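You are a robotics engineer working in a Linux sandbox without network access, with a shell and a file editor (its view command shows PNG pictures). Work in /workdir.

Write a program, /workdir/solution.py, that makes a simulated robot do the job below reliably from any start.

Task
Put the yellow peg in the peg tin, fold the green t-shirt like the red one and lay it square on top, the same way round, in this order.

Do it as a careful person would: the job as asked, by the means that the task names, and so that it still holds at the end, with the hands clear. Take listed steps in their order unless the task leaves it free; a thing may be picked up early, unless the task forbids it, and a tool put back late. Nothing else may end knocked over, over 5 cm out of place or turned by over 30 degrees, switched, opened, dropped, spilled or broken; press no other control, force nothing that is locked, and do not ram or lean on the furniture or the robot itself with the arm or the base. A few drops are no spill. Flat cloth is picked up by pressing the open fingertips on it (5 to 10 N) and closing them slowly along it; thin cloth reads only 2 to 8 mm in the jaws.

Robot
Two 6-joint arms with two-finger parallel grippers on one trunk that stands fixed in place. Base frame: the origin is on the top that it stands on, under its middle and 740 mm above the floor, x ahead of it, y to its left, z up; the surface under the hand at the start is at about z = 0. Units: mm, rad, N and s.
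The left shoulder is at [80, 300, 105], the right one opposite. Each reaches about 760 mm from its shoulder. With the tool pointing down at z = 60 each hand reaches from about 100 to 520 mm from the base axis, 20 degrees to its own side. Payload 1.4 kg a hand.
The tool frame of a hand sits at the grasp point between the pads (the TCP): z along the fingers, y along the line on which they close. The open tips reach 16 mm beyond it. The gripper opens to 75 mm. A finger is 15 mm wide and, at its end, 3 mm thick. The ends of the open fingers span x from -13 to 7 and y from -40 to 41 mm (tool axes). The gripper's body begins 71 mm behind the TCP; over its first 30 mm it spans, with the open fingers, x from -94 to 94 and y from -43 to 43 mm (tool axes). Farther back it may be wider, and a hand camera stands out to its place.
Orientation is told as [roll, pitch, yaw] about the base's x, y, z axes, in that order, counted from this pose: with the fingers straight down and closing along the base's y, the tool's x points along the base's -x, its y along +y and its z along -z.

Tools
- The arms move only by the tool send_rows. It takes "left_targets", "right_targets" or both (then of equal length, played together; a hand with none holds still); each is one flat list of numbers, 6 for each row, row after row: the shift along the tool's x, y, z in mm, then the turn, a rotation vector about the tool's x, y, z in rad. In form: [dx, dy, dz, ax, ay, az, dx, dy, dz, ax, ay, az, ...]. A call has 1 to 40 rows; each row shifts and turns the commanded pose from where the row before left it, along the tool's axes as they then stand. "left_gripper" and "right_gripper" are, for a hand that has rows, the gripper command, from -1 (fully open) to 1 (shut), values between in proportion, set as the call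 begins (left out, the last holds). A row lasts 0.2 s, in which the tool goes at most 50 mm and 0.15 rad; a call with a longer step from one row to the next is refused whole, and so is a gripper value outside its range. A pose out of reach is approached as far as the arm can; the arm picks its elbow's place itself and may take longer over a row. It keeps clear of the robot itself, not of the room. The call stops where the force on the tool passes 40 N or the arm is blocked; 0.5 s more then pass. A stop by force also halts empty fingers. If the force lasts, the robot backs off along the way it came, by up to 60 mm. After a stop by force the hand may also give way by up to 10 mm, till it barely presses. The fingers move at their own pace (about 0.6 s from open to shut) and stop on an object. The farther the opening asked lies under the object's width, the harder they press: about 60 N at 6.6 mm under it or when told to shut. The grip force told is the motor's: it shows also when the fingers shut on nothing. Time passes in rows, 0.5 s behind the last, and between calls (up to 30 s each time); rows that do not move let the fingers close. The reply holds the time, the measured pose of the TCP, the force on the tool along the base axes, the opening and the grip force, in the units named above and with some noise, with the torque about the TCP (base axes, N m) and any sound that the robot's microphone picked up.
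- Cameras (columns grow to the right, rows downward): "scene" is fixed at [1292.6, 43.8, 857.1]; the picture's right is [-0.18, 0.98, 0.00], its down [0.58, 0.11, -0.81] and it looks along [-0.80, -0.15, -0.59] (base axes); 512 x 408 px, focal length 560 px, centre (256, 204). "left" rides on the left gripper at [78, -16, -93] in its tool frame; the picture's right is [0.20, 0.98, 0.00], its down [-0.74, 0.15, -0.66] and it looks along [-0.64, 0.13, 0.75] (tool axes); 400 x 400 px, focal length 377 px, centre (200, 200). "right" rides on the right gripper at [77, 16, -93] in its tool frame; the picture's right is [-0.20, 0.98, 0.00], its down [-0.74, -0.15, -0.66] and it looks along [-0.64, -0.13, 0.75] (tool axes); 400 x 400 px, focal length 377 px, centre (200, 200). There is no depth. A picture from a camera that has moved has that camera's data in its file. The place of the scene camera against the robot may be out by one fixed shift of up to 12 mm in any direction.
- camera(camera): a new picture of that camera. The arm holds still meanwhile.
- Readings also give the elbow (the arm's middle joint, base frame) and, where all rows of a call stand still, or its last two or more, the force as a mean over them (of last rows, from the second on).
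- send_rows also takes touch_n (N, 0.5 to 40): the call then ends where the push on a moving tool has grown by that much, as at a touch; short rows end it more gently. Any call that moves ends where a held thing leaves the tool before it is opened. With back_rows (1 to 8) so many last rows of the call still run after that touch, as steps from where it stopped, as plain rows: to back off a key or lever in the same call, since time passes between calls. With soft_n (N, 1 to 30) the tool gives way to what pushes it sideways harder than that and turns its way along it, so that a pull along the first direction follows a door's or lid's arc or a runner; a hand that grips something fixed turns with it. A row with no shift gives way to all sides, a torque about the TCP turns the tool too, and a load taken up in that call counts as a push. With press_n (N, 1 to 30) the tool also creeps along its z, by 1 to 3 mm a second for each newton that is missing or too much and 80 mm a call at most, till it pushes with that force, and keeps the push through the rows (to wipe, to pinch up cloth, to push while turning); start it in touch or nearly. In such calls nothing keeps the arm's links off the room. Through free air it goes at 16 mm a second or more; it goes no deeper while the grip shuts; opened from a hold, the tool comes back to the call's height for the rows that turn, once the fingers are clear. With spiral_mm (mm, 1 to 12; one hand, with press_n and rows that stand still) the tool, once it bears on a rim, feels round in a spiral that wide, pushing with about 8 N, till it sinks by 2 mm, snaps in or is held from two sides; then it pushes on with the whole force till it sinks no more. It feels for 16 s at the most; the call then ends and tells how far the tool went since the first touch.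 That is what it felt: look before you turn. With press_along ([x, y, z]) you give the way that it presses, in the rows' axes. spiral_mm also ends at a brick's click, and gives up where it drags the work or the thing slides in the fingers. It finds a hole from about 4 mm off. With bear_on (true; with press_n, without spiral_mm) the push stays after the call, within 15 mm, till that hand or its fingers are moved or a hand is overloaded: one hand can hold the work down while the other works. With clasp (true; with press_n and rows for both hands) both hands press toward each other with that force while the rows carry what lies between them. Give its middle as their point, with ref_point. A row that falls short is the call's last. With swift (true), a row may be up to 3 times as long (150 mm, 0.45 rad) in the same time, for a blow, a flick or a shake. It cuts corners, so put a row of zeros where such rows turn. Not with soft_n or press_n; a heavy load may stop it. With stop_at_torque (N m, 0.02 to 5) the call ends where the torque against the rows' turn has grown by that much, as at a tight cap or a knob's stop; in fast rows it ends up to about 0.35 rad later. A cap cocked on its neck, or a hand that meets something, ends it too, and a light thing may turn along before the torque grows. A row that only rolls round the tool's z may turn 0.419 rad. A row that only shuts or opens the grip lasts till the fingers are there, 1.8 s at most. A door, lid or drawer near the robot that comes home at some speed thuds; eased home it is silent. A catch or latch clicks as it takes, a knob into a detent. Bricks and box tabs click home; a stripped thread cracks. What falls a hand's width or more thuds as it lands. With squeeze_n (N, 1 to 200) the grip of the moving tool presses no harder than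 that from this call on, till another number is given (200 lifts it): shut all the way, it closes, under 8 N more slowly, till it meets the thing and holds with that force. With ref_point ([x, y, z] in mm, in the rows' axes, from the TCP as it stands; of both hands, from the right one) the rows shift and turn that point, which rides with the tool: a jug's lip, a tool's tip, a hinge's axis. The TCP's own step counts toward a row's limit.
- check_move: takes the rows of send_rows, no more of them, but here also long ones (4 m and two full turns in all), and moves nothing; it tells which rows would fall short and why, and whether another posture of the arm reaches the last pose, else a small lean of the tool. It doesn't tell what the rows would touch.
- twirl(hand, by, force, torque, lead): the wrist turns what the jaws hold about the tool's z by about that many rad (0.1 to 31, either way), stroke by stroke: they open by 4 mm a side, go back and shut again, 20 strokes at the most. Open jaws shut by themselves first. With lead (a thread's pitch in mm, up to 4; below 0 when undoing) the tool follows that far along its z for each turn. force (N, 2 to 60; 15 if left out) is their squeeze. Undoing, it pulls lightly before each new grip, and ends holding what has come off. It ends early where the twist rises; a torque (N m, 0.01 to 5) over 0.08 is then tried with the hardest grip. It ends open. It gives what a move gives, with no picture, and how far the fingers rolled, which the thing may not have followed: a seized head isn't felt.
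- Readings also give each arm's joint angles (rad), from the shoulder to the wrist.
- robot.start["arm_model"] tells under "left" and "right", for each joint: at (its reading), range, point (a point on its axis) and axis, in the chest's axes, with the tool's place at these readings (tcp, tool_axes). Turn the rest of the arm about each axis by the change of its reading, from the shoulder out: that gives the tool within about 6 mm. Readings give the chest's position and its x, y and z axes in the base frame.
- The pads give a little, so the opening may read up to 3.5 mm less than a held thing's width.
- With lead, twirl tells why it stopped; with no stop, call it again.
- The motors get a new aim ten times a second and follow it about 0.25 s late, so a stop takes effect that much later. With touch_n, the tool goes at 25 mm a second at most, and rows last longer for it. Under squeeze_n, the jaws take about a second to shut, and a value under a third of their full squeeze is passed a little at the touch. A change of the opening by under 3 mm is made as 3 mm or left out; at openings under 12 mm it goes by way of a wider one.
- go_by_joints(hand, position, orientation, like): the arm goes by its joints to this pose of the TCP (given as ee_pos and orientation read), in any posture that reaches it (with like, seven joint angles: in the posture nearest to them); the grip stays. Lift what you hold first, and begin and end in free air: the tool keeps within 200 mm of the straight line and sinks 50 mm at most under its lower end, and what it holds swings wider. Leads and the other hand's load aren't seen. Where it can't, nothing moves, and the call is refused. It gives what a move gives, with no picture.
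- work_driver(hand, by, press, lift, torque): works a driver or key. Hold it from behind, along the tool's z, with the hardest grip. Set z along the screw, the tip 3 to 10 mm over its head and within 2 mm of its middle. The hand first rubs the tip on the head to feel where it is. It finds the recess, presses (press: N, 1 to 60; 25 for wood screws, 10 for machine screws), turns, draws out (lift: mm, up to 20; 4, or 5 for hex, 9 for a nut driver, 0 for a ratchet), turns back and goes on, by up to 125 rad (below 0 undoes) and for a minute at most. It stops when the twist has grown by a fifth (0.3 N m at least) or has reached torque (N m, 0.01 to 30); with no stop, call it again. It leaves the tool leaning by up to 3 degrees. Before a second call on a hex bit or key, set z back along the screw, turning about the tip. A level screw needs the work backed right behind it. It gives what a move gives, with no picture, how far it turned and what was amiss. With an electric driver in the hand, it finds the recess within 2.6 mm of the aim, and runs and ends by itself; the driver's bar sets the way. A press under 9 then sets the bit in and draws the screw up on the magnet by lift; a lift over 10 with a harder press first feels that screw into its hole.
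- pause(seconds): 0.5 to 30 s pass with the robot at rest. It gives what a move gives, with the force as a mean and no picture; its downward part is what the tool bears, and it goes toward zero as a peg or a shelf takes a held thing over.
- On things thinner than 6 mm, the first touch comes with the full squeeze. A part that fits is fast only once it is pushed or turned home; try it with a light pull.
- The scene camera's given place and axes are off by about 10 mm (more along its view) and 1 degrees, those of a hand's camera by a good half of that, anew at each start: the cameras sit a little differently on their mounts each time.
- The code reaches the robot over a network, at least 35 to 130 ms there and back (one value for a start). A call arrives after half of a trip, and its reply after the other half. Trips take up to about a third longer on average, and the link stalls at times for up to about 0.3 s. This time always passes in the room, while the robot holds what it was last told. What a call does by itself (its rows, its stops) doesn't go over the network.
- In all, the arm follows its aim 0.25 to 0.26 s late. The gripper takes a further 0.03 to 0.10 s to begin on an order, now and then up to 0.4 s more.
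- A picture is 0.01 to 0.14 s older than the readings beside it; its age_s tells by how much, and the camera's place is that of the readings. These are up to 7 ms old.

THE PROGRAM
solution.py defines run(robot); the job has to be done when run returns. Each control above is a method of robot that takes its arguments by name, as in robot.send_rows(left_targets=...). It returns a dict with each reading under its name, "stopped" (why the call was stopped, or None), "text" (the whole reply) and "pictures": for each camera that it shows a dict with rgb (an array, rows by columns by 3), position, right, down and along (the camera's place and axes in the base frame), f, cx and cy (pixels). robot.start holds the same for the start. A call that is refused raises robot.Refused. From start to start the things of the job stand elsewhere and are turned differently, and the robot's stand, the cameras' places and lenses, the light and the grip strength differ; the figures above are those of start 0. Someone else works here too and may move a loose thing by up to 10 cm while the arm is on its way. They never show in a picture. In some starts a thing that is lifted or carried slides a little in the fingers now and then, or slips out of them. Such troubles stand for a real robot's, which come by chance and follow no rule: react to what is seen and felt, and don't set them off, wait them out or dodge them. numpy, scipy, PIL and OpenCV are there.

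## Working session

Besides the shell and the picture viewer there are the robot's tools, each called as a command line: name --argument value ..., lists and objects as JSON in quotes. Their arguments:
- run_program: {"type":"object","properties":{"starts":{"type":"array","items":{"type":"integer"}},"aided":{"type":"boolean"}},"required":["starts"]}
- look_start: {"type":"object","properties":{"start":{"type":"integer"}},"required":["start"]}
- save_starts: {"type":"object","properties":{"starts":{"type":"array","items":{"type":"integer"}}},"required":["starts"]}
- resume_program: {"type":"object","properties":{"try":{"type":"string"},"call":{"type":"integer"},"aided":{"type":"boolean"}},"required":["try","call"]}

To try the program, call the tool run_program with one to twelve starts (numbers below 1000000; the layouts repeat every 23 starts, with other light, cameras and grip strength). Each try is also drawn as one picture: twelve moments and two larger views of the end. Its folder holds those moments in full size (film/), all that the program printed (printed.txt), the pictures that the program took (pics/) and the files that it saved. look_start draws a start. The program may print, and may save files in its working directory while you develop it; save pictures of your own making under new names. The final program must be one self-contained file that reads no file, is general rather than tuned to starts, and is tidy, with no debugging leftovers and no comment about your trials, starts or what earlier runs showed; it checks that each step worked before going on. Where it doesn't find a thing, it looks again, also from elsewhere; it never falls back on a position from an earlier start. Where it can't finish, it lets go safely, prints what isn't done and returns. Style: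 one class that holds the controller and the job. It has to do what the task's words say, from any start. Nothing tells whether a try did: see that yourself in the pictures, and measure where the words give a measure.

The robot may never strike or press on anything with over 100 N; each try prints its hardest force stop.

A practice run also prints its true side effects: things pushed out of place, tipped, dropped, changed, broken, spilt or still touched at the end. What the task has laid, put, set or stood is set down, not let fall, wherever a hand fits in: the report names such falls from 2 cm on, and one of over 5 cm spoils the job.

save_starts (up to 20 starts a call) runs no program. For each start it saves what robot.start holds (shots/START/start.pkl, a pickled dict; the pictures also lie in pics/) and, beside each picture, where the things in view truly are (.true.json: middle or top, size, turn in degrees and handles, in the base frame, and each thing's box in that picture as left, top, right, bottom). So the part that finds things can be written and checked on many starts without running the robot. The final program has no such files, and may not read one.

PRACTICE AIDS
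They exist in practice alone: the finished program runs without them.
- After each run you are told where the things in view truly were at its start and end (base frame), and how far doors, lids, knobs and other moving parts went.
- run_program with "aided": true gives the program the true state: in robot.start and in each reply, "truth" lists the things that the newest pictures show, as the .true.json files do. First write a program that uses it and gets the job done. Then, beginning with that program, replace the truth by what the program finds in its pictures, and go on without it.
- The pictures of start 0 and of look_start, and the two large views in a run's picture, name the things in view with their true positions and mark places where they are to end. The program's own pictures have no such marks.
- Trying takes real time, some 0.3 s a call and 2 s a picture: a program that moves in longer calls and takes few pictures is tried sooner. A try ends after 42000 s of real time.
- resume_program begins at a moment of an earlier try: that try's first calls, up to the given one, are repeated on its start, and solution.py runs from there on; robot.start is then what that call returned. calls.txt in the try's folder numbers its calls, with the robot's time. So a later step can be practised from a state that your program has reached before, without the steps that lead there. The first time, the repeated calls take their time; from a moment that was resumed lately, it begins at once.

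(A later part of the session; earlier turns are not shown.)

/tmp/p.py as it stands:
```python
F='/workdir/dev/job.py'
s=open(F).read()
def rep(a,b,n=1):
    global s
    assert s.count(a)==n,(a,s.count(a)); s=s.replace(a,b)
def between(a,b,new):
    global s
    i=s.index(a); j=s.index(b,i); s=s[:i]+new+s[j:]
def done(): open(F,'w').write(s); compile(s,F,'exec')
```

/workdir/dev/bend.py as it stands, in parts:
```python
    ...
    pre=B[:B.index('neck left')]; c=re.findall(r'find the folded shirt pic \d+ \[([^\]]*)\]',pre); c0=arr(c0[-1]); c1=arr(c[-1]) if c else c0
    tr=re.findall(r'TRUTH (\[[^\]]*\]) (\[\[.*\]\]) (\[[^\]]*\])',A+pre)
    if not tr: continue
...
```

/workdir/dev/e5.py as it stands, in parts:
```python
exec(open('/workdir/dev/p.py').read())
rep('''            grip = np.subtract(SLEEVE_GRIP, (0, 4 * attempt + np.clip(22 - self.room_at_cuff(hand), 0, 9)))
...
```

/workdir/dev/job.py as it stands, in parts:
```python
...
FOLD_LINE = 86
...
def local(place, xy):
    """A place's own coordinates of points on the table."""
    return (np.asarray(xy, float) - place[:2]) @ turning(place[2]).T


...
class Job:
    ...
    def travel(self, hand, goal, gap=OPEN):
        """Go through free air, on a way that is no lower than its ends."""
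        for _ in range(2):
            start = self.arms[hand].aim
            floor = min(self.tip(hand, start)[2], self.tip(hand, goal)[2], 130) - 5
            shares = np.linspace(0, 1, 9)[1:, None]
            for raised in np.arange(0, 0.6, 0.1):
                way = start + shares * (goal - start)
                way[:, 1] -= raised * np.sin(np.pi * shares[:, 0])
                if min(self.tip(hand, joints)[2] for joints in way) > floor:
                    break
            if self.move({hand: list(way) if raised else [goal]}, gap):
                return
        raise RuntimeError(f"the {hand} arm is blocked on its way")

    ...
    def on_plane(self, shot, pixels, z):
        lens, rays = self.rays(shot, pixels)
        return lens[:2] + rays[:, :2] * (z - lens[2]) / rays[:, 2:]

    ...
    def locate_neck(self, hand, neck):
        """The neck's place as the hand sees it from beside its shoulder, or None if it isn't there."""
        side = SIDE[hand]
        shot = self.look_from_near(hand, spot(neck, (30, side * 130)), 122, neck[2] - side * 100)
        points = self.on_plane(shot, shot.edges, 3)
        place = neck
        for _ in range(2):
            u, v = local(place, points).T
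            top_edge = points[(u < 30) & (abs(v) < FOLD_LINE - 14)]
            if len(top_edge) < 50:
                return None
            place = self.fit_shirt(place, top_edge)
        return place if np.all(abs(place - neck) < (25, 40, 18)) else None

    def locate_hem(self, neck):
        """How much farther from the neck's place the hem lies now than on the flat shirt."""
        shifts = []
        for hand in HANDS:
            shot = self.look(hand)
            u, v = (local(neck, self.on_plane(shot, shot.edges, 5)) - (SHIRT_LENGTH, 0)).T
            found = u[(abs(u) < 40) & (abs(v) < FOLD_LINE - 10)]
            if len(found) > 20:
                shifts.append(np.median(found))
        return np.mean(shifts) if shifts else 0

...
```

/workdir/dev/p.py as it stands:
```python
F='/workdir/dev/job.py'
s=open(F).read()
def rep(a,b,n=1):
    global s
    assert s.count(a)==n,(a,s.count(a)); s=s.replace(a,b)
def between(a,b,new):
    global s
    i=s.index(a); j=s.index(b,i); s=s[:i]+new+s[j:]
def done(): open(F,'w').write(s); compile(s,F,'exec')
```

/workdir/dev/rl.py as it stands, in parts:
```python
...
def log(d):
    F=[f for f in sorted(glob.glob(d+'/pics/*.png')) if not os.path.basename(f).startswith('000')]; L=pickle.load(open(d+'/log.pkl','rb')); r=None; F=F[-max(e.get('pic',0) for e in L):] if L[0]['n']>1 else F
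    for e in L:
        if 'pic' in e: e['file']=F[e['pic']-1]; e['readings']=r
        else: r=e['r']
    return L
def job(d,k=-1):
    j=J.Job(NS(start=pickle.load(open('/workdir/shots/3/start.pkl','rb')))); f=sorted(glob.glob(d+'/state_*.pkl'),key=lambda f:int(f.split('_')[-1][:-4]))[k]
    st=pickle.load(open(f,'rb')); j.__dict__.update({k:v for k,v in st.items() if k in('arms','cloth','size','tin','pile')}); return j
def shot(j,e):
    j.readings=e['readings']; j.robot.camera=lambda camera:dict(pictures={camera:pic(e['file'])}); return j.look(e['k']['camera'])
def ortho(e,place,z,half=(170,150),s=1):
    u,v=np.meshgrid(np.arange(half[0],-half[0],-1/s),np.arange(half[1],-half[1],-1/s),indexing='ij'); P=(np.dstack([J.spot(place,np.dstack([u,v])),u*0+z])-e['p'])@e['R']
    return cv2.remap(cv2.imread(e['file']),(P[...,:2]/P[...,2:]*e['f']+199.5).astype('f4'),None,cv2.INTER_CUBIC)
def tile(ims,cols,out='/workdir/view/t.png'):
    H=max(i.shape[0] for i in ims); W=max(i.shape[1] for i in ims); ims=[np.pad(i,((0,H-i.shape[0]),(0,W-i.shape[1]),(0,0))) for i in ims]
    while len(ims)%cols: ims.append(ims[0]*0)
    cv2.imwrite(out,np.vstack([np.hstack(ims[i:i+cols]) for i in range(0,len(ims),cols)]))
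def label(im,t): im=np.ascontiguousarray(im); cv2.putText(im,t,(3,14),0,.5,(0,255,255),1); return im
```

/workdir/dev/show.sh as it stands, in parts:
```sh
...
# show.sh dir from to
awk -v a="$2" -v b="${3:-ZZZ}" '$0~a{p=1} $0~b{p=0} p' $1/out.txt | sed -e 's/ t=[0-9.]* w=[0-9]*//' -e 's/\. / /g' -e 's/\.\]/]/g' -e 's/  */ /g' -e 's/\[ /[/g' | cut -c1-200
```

```bash
cd /workdir; cp dev/job.py solution.py; python3 dev/bend.py runs/061_start*; for s in 712 675 677 661; do echo $s; sed -n '/===== folding the shirt across/,$p' runs/061_start$s/out.txt | grep "stroke\|!!\|neck \|find" | cut -c1-110 | sed 's/ w=[0-9]*//; s/ t=[0-9.]*//'; done; cd dev; sed -i 's/B=B\[:B.index(.===== turn.)\]$/B=B.split("===== turn")[0]/' bend2.py; python3 bend2.py ../runs/061_start* ../runs/056_start67[57] ../runs/054_start661
```

```text
start strokes dx dy sag | L dy dh | R dy dh | neck_v hem_v
[[ 661.    1.    8. -112.   -1.    4.   -2.    3.   -2.    5.   -9.]
 [ 712.    1.   12. -104.   -6.   11.   -2.   17.   -0.   16.    9.]
 [ 675.    1.  -20. -101.    1.   -2.    0.    3.    0.    2.   -4.]
 [ 677.    1.    5.  -81.    3.    7.   -3.   12.   -3.    9.  -14.]]
712
#68 stroke left [478. 106.  10.] err [ 3. -2. 16.] F [ 5. -1.  8.] gap 74.8
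#68 stroke right [237. 137.  11.] err [ 1.  6. 17.] F [0. 0. 5.] gap 75.0
#69 stroke left [496.  19.  12.] err [ 3.  4. 18.] F [-3.  4.  4.] gap 74.8
#69 stroke right [257.  38.  10.] err [ 5. 23. 16.] F [2. 5. 4.] gap 75.0
#70 stroke left [495.  15.  11.] err [ 6.  3. 17.] F [-1.  3.  4.] gap 74.8
#70 stroke right [254.  14.  10.] err [ 7. 22. 16.] F [2. 5. 4.] gap 75.0
#75 find the folded shirt pic 20 [371.6  55.2   0.7 440.  175.2] 1
#77 neck left [157.1  52.7   0.7] [-20.   10.9  -1.5]
#80 neck right [157.1  52.7   0.7] [-15.9  17.4  -0.4]
#92 find the folded shirt pic 25 [476.5  57.2 174.6 212.1 182.6] 1
675
#72 stroke left [518. 125.   9.] err [ 2.  1. 15.] F [ 7. -1.  7.] gap 74.5
#72 stroke right [279. 117.  10.] err [ 3.  6. 16.] F [4. 2. 8.] gap 74.5
#73 stroke left [498.  20.  12.] err [ 6.  5. 18.] F [-6.  6.  3.] gap 74.5
#73 stroke right [260.  38.  11.] err [ 8. 23. 17.] F [3. 4. 4.] gap 74.5
#74 stroke left [495.  12.  12.] err [ 8.  2. 18.] F [2. 0. 5.] gap 74.5
#74 stroke right [254.  15.  10.] err [ 9. 24. 16.] F [2. 4. 5.] gap 74.5
#79 find the folded shirt pic 22 [374.6  56.7  -0.5 433.3 173.9] 1.0
#81 find the folded shirt pic 23 [374.5  56.1  -0.5 430.9 172.3] 1
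#83 neck left [155.5  58.2  -0.5] [ 6.8 -2.5  0.2]
#86 neck right [155.5  58.2  -0.5] [7.4 3.4 0.2]
#98 find the folded shirt pic 28 [485.5  57.4 179.7 212.6 181.3] 1
677
#70 stroke left [491. 110.   9.] err [ 4.  0. 15.] F [ 6. -1.  7.] gap 74.6
#70 stroke right [250.  95.  10.] err [ 3.  3. 16.] F [1. 0. 8.] gap 74.8
#71 stroke left [498.  18.  11.] err [ 5.  3. 17.] F [-1.  3.  3.] gap 74.5
#71 stroke right [256.  37.   9.] err [ 4. 22. 15.] F [-1.  2.  3.] gap 74.8
#72 stroke left [497.  15.  10.] err [10.  2. 16.] F [ 6. -1.  6.] gap 74.5
#72 stroke right [255.  14.   9.] err [ 7. 21. 15.] F [2. 4. 4.] gap 74.8
#77 find the folded shirt pic 21 [369.2  59.7   0.5 428.  177.3] 1
#79 neck left [148.7  57.9   0.5] [ 9.1  6.8 -2.8]
#82 neck right [148.7  57.9   0.5] [12.5 11.7 -2.6]
#94 find the folded shirt pic 26 [479.7  59.4 176.2 205.7 187.1] 1
661
#74 stroke left [484. 134.   4.] err [ 3. -1. 11.] F [ 0. -0.  4.] gap 75.0
#74 stroke right [245. 143.   9.] err [ 4.  4. 15.] F [1. 1. 6.] gap 74.7
#75 stroke left [496.  23.   6.] err [ 4.  4. 12.] F [-9.  4.  2.] gap 75.0
#75 stroke right [257.  39.   8.] err [ 5. 20. 14.] F [2. 5. 4.] gap 74.7
#76 stroke left [494.  18.   6.] err [ 5.  3. 12.] F [-1.  2.  4.] gap 75.0
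#76 stroke right [254.  20.   9.] err [ 7. 22. 15.] F [1. 4. 4.] gap 74.7
#81 find the folded shirt pic 23 [370.5  64.9   0.9 434.5 177.3] 1
#83 neck left [153.3  61.4   0.9] [ 5.9  3.9 -2.5]
#86 neck right [153.3  61.4   0.9] [ 8.9  3.2 -2.4]
#98 find the folded shirt pic 28 [471.7  62.9 183.2 208.8 185.1] 1
start dy neck mid hem hemwidth neck-hem | width open fold
[[ 675. -101.    0.    2.   -3.  167.    4.  181.  184.  182.]
 [ 661. -112.    4.    1.   nan   nan   nan  185.  191.  183.]
 [ 677.  -81.    9.    1.   nan   nan   nan  187.  196.  183.]
 [ 712. -104.   14.    1.   nan   nan   nan  183.  188.  181.]
 [ 675.  -90.   15.   -2.   nan   nan   nan  186.  193.  179.]
 [ 677.  -79.   21.   -1.   nan   nan   nan  189.  202.  184.]
 [ 661. -107.   17.   -1.   nan   nan   nan  180.  185.  180.]]
```

View /workdir/view/t.png

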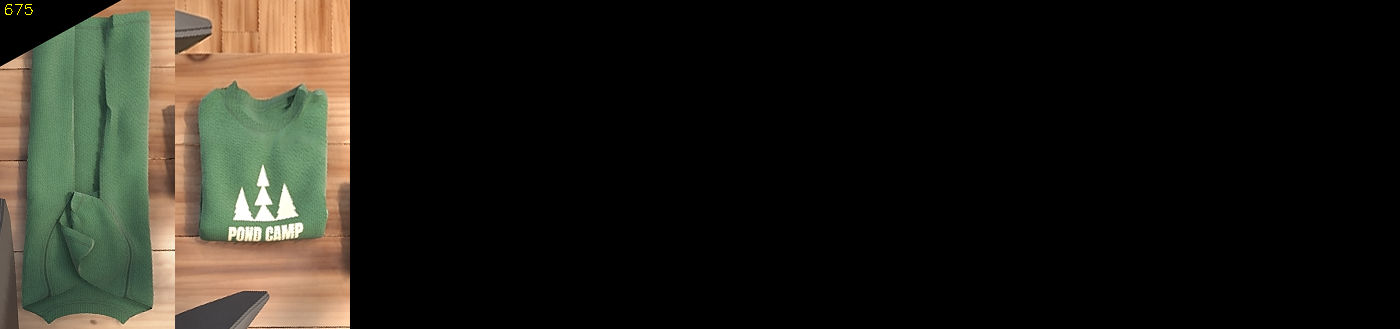

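```bash
cd /workdir; grep "calib\|find the green\|find the folded\|TRUTH\|sleeve \|hem \|neck [lr]" runs/061_start712/out.txt | cut -c1-200 | sed 's/ w=[0-9]*//; s/ t=[0-9.]*//'; cd dev; python3 - <<'E'
from rl import *
import re
d='../runs/061_start712'; L=log(d); j=job(d,1); E={e['pic']:e for e in L if 'pic' in e}
ims=[]
for k,c in ((19,None),(20,None),(25,None)):
    e=E[k]; s=shot(j,e); im=cv2.imread(e['file'])
    for p in s.edges: cv2.circle(im,(int(p[0]),int(p[1])),1,(255,0,255),-1)
    ims.append(label(im,str(k)))
ims+=[ortho(E[k],np.array([371.6,55.2,0.7]),10,(250,200),.8) for k in (19,20,25)]
tile(ims,3)
D=[]
for f in glob.glob('../runs/0[456]*/out.txt'):
    N=re.findall(r'neck (\w+) \[([^\]]*)\] \[([^\]]*)\]',open(f).read())
    if len(N)>1 and int(f.split('/')[2][:3])>47: D.append((f.split('/')[2],[float(n[2].split()[0]) for n in N[:2]]))
D.sort(key=lambda x:sum(x[1])); print(D[:6],D[-4:]); A=np.array([x[1] for x in D]); print(A.mean(0),A.std(0))
E
```

```text
#4 find the green shirt pic 1 [306. 114.  -9.] 1.28
#8 calib 0.8 [131.5 176.3  -4.9]
#17 calib 0.9 [144.  186.1  -5.2]
#22 calib 1.0 [137.8 184.9  -5. ]
#43 find the green shirt pic 15 [356. 152.  -6.] 1.17
#45 sleeve [131.3 182.9  -3.8] other 162.7
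#54 find the green shirt pic 17 [370. 150.  -3.] 1.0
#56 sleeve [133.3 173.   -5.1] other 95.0
#65 find the folded shirt pic 19 [359.2 159.3  -5.5 433.6 173.2] 1
#65 TRUTH [134.0, 193.0, 2.0] [[559.0, 183.0, 8.0], [546.0, 115.0, 7.0], [214.0, 194.0, 18.0], [212.0, 109.0, 28.0]] [328.0, 165.0, 8.0] 28.0
#75 find the folded shirt pic 20 [371.6  55.2   0.7 440.  175.2] 1
#75 TRUTH [144.0, 68.0, 2.0] [[572.0, 100.0, 8.0], [563.0, 33.0, 7.0], [225.0, 80.0, 19.0], [227.0, -7.0, 19.0]] [342.0, 61.0, 7.0] 25.0
#77 neck left [157.1  52.7   0.7] [-20.   10.9  -1.5]
#80 neck right [157.1  52.7   0.7] [-15.9  17.4  -0.4]
#87 hem -28.7
#92 find the folded shirt pic 25 [476.5  57.2 174.6 212.1 182.6] 1
#92 TRUTH [550.0, 76.0, 11.0] [[562.0, 101.0, 8.0], [551.0, 37.0, 6.0], [477.0, 91.0, 17.0], [463.0, 3.0, 13.0]] [453.0, 69.0, 13.0] 39.0
[('061_start712', [-20.0, -15.9]), ('049_start612', [-10.1, -6.4]), ('049_start598', [-9.8, -3.3]), ('049_start600', [-4.5, -8.2]), ('049_start611', [-4.1, -7.7]), ('053_start651', [-3.6, -7.5])] [('056_start678', [8.2, 10.5]), ('061_start677', [9.1, 12.5]), ('056_start672', [18.9, 15.2]), ('049_start614', [20.5, 22.5])]
[1.97761194 1.08507463] [6.1053395  6.20527589]
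```

View /workdir/view/t.png

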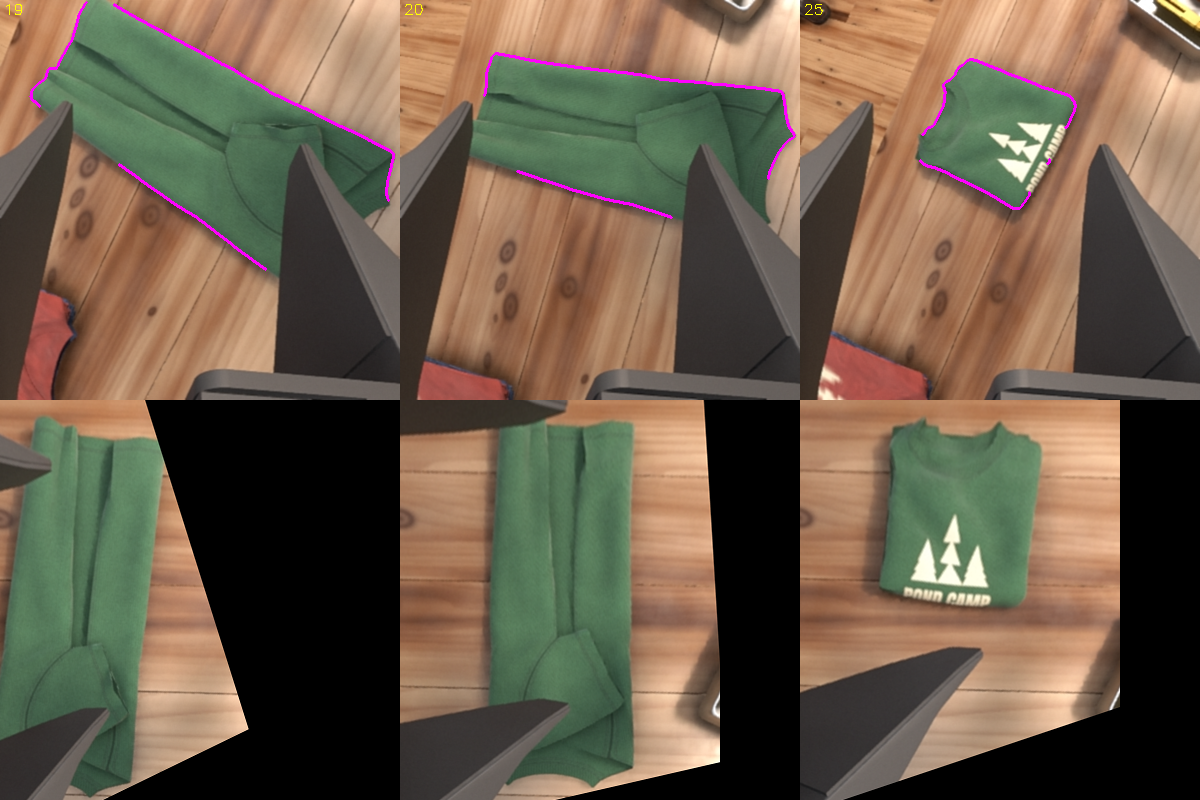

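```bash
cd /workdir/dev; python3 - <<'E'
exec(open('/workdir/dev/p.py').read())
rep('''        for _ in range(2):
            u, v = local(place, points).T
            top_edge = points[(u < 30) & (abs(v) < FOLD_LINE - 14)]
''','''        for depth in (55, 30):
            u, v = local(place, points).T
            top_edge = points[(u < depth) & (abs(v) < FOLD_LINE - 14)]
''')
rep("< (25, 40, 18))","< (40, 40, 18))")
rep("found = u[(abs(u) < 40) &","found = u[(abs(u) < 55) &")
done()
E
cat > nk.py <<'E'
from rl import *
import re, itertools
from multiprocessing import Pool
def one(d):
    try:
        L=log(d); j=job(d,1); T=open(d+'/out.txt').read()
    except Exception: return None
    arr=lambda s:np.array([float(x) for x in s.split()])
    N=re.findall(r'#(\d+) \S+ \S+ neck (\w+) \[([^\]]*)\] \[([^\]]*)\]',T); H=re.findall(r'#(\d+) \S+ \S+ hem (\S+)',T)
    if len(N)<2 or not H: return None
    E={e['n']:e for e in L if 'pic' in e}; out=[]
    for n,h,neck,dd in N[:2]:
        s=shot(j,E[int(n)]); j.look_from_near=lambda *a:s; neck=arr(neck); ref=neck+arr(dd)
        r=j.locate_neck(h,neck); row=[*(r-ref)]
        for du,dv,dh in ((30,0,0),(-30,0,0),(0,30,-10),(0,-30,10),(22,22,-8),(-22,22,-8),(22,-22,0),(-22,-22,0)):
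            q=j.locate_neck(h,ref-(du,dv,dh)); row.append(99 if q is None else np.hypot(*(q-r)[:2]))
        out.append(row)
    S=[shot(j,E[int(H[0][0])-k]) for k in (1,0)]; j.look=lambda h:S[h=='right']
    return out,j.locate_hem(arr(N[0][2]))-float(H[0][1])
if __name__=='__main__':
    O=[r for r in Pool(4).map(one,sys.argv[1:]) if r]; R=np.array(sum((r[0] for r in O),[])); np.set_printoptions(suppress=True,precision=1,linewidth=150)
    print(len(R),'change vs before',abs(R[:,:3]).max(0)); print('off>3:',(R[:,3:]>3).sum(0),'none',(R[:,3:]==99).sum(0),'max',np.where(R[:,3:]==99,0,R[:,3:]).max(0)); print('hem',np.sort([r[1] for r in O]))
E
timeout 550 python3 nk.py ../runs/05[1346]_start* ../runs/061_start*
```

```text
86 change vs before [1.8 2.9 1.7]
off>3: [0 2 2 0 1 2 0 1] none [0 2 2 0 1 2 0 1] max [0.2 0.6 0.2 1.4 0.2 1.7 0.8 0.8]
hem [-17.5  -2.9  -2.4  -1.3  -0.4  -0.2  -0.2  -0.1  -0.1  -0.1  -0.   -0.   -0.   -0.   -0.   -0.   -0.   -0.   -0.    0.    0.    0.    0.    0.1
   0.1   0.1   0.3   0.3   0.3   0.3   0.3   0.3   0.4   0.5   0.5   0.5   0.5   0.5   0.6   0.6   0.6   1.2   1.3]
```

```bash
cd /workdir/dev; cat > nk2.py <<'E'
from rl import *
import re
from multiprocessing import Pool
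def one(d):
    try: L=log(d); j=job(d,1); T=open(d+'/out.txt').read()
    except Exception: return None
    arr=lambda s:np.array([float(x) for x in s.split()])
    N=re.findall(r'neck \w+ \[([^\]]*)\] \[',T); H=re.findall(r'#(\d+) \S+ \S+ hem (\S+)',T)
    if len(N)<2 or not H: return None
    E={e['n']:e for e in L if 'pic' in e}; neck=arr(N[0]); o=[]
    for k in (1,0):
        e=E[int(H[0][0])-k]; s=shot(j,e); u,v=(J.local(neck,j.on_plane(s,s.edges,5))-(J.SHIRT_LENGTH,0)).T
        for w in (40,55):
            f=u[(abs(u)<w)&(abs(v)<76)]; o+=[len(f),round(float(np.median(f))) if len(f) else None]
    tr=re.findall(r'TRUTH (\[[^\]]*\]) (\[\[.*\]\])',T[T.index('hem '+H[0][1]):]); hem=J.local(neck,np.array(eval(tr[0][1]))[:2,:2])[:,0].mean()-J.SHIRT_LENGTH if tr else 0
    return d[-12:],o,H[0][1],round(hem)
if __name__=='__main__':
    for r in Pool(4).map(one,sys.argv[1:]):
        if r and (r[1][0]!=r[1][2] or r[1][4]!=r[1][6] or abs(float(r[2]))>15): print(r)
E
timeout 550 python3 nk2.py ../runs/05[1346]_start* ../runs/061_start*
```

```text
('051_start624', [181, -19, 181, -19, 197, -14, 197, -14], '-16.8', -14)
('051_start626', [213, -10, 213, -10, 244, -23, 244, -23], '-17.1', -20)
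('051_start628', [177, -14, 177, -14, 193, -24, 193, -24], '-19.4', -21)
('051_start632', [171, -20, 171, -20, 193, -11, 193, -11], '-16.2', -21)
('051_start638', [194, -17, 194, -17, 187, -13, 187, -13], '-15.2', -23)
('051_start640', [215, -17, 215, -17, 220, -23, 220, -23], '-20.2', -19)
('051_start641', [261, -23, 261, -23, 247, -31, 247, -31], '-26.8', -35)
('051_start642', [198, -16, 198, -16, 229, -31, 229, -31], '-23.7', -20)
('051_start643', [213, -18, 213, -18, 223, -22, 223, -22], '-20.8', -19)
('053_start647', [168, -17, 168, -17, 212, -16, 212, -16], '-16.7', -17)
('053_start651', [219, -20, 219, -20, 199, -27, 199, -27], '-23.5', -24)
('053_start652', [271, -14, 307, -17, 187, -12, 187, -12], '-13.3', -16)
('054_start657', [227, -16, 227, -16, 255, -23, 255, -23], '-19.4', -31)
('054_start658', [298, -19, 338, -19, 0, None, 25, -54], '-19.1', -33)
('054_start660', [199, -16, 199, -16, 235, -21, 235, -21], '-19.3', -23)
('054_start661', [222, -9, 222, -9, 196, -13, 207, -13], '-10.9', -21)
('054_start662', [275, -18, 275, -18, 252, -31, 252, -31], '-25.1', -26)
('054_start663', [159, -17, 159, -17, 191, -18, 191, -18], '-17.6', -12)
('054_start664', [234, -14, 234, -14, 220, -25, 220, -25], '-20.3', -24)
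('054_start665', [183, -16, 183, -16, 215, -29, 215, -29], '-22.7', -25)
('054_start666', [224, -12, 224, -12, 229, -19, 229, -19], '-15.8', -18)
('056_start659', [194, -13, 194, -13, 158, 14, 196, 14], '0.1', -6)
('056_start671', [230, -25, 230, -25, 184, -31, 254, -37], '-28.0', -31)
('056_start673', [192, -17, 192, -17, 230, -13, 230, -13], '-16.2', -18)
('056_start674', [195, -13, 195, -13, 194, -21, 194, -21], '-17.2', -25)
('056_start677', [308, -9, 346, -14, 185, -11, 185, -11], '-9.9', -21)
('056_start690', [213, -17, 213, -17, 229, -17, 229, -17], '-16.9', -19)
('061_start661', [203, -14, 203, -14, 197, -10, 216, -11], '-12.1', -16)
('061_start677', [319, -10, 358, -11, 197, -7, 198, -7], '-8.6', -9)
('061_start712', [270, -22, 270, -22, 215, -36, 274, -36], '-28.7', -35)
```

```bash
cd /workdir/dev; python3 - <<'E'
exec(open('/workdir/dev/p.py').read())
rep("found = u[(abs(u) < 55) &","found = u[(u > -55) & (u < 35) &")
rep("            if len(found) > 20:","            if len(found) > 60:")
done()
E
timeout 300 python3 nk.py ../runs/05[46]_start* ../runs/061_start* | tail -2; OMP_NUM_THREADS=1 timeout 200 python3 -u dry.py 22 6; cd ..; cp dev/job.py solution.py; cp dev/job.py dev/job_062.py; awk 'length>104' solution.py | wc -l; diff dev/job_060.py solution.py | grep '^>'
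```

```text
off>3: [0 1 1 0 0 1 0 1] none [0 1 1 0 0 1 0 1] max [0.2 0.6 0.2 1.4 0.2 1.7 0.8 0.8]
hem [-2.9 -2.4 -0.4 -0.3 -0.2 -0.2 -0.1 -0.1 -0.  -0.  -0.  -0.  -0.  -0.  -0.  -0.   0.   0.   0.   0.   0.1  0.5  0.5  0.6  0.6  0.6  1.3]
== 22
The peg is in the tin and the green shirt lies folded on the red one.
  time 311.8 looks 35
== 6
The peg is in the tin and the green shirt lies folded on the red one.
  time 285.4 looks 34
0
> LEAN_IN = 28
>     def stroke(self, route, grips, depth, gap=OPEN):
>         """Press fingertips on the cloth and lead it through the places of a route.
>         `grips` gives each hand's point on the cloth, its yaw and its lean.
>         """
>         start, end = route[0], route[-1]
>         def pose(hand, place, z):
>             point, yaw, lean = grips[hand]
>             return self.reach(hand, spot(place, point), z, attitude(yaw + place[2] - start[2], lean))
> 
>         def paths(stops):
>             return {hand: [pose(hand, place, z) for place, z in stops] for hand in grips}
> 
>         for hand in grips:
>             self.travel(hand, pose(hand, start, depth + 78), gap)
>         self.move(paths([(start, depth + 32), (start, depth)]), step=15)
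>         if self.move(paths([(place, depth) for place in places]), step=25):
>             lags = {hand: np.r_[spot(end, grips[hand][0]) - self.tip(hand)[:2], 0] for hand in grips}
>             self.move({hand: [pose(hand, end + lag, depth)] * 2 for hand, lag in lags.items()}, step=15)
>         for hand in grips:
>             self.rise(hand, depth + 82)
>     def slide(self, route, grips, depth):
>         self.stroke([self.cloth] + route, grips, depth)
>         if "right" in grips:
>             self.park("right")
>         """Slide the shirt, its sides folded in, to where both hands reach both of its ends.
> 
>         One hand would bend it on a long way sideways, so that is done with two.
>         """
>             point = way / max(abs(way) / (120, 40))
>             if abs(way[1]) > 45:
>                 grips = {hand: ((side * 120, point[1]), self.cloth[2] - side * 90, LEAN_IN)
>                          for hand, side in SIDE.items()}
>             else:
>                 yaw = self.facing("left", spot(self.cloth, point), bearing(goal - self.cloth))
>                 grips = {"left": (point, yaw, 0)}
>             self.slide([goal], grips, -6)
>         place = neck
>         for depth in (55, 30):
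>             u, v = local(place, points).T
>             top_edge = points[(u < depth) & (abs(v) < FOLD_LINE - 14)]
>             if len(top_edge) < 50:
>                 return None
>             place = self.fit_shirt(place, top_edge)
>         return place if np.all(abs(place - neck) < (40, 40, 18)) else None
>             found = u[(u > -55) & (u < 35) & (abs(v) < FOLD_LINE - 10)]
>             if len(found) > 60:
>         tool = attitude(neck[2] - side * np.interp(u, (0, 200), (100, 90)), LEAN_IN, -side * tilt)
>             grips[hand] = np.array([u, v + np.clip((70 - v) / 2, -7, 7)])
>         route = [np.r_[free, self.cloth[2] + share * turn] for share in (0.1, 1)]
>         self.slide(route, {"left": ((0, 0), yaw, 0)}, -2)
>             self.slide([goal], {"left": ((0, 0), yaw, 0)}, -2)
>             self.stroke(route, {"left": (grip, yaw, 0)}, PILE_TOP + 4, 40)
```

```bash
cd /workdir && cmp solution.py dev/job.py && cmp solution.py dev/job_062.py && echo same && wc -l solution.py && python3 -c "import ast;ast.parse(open('solution.py').read());print('ok')"
```

```text
same
1095 solution.py
ok
```

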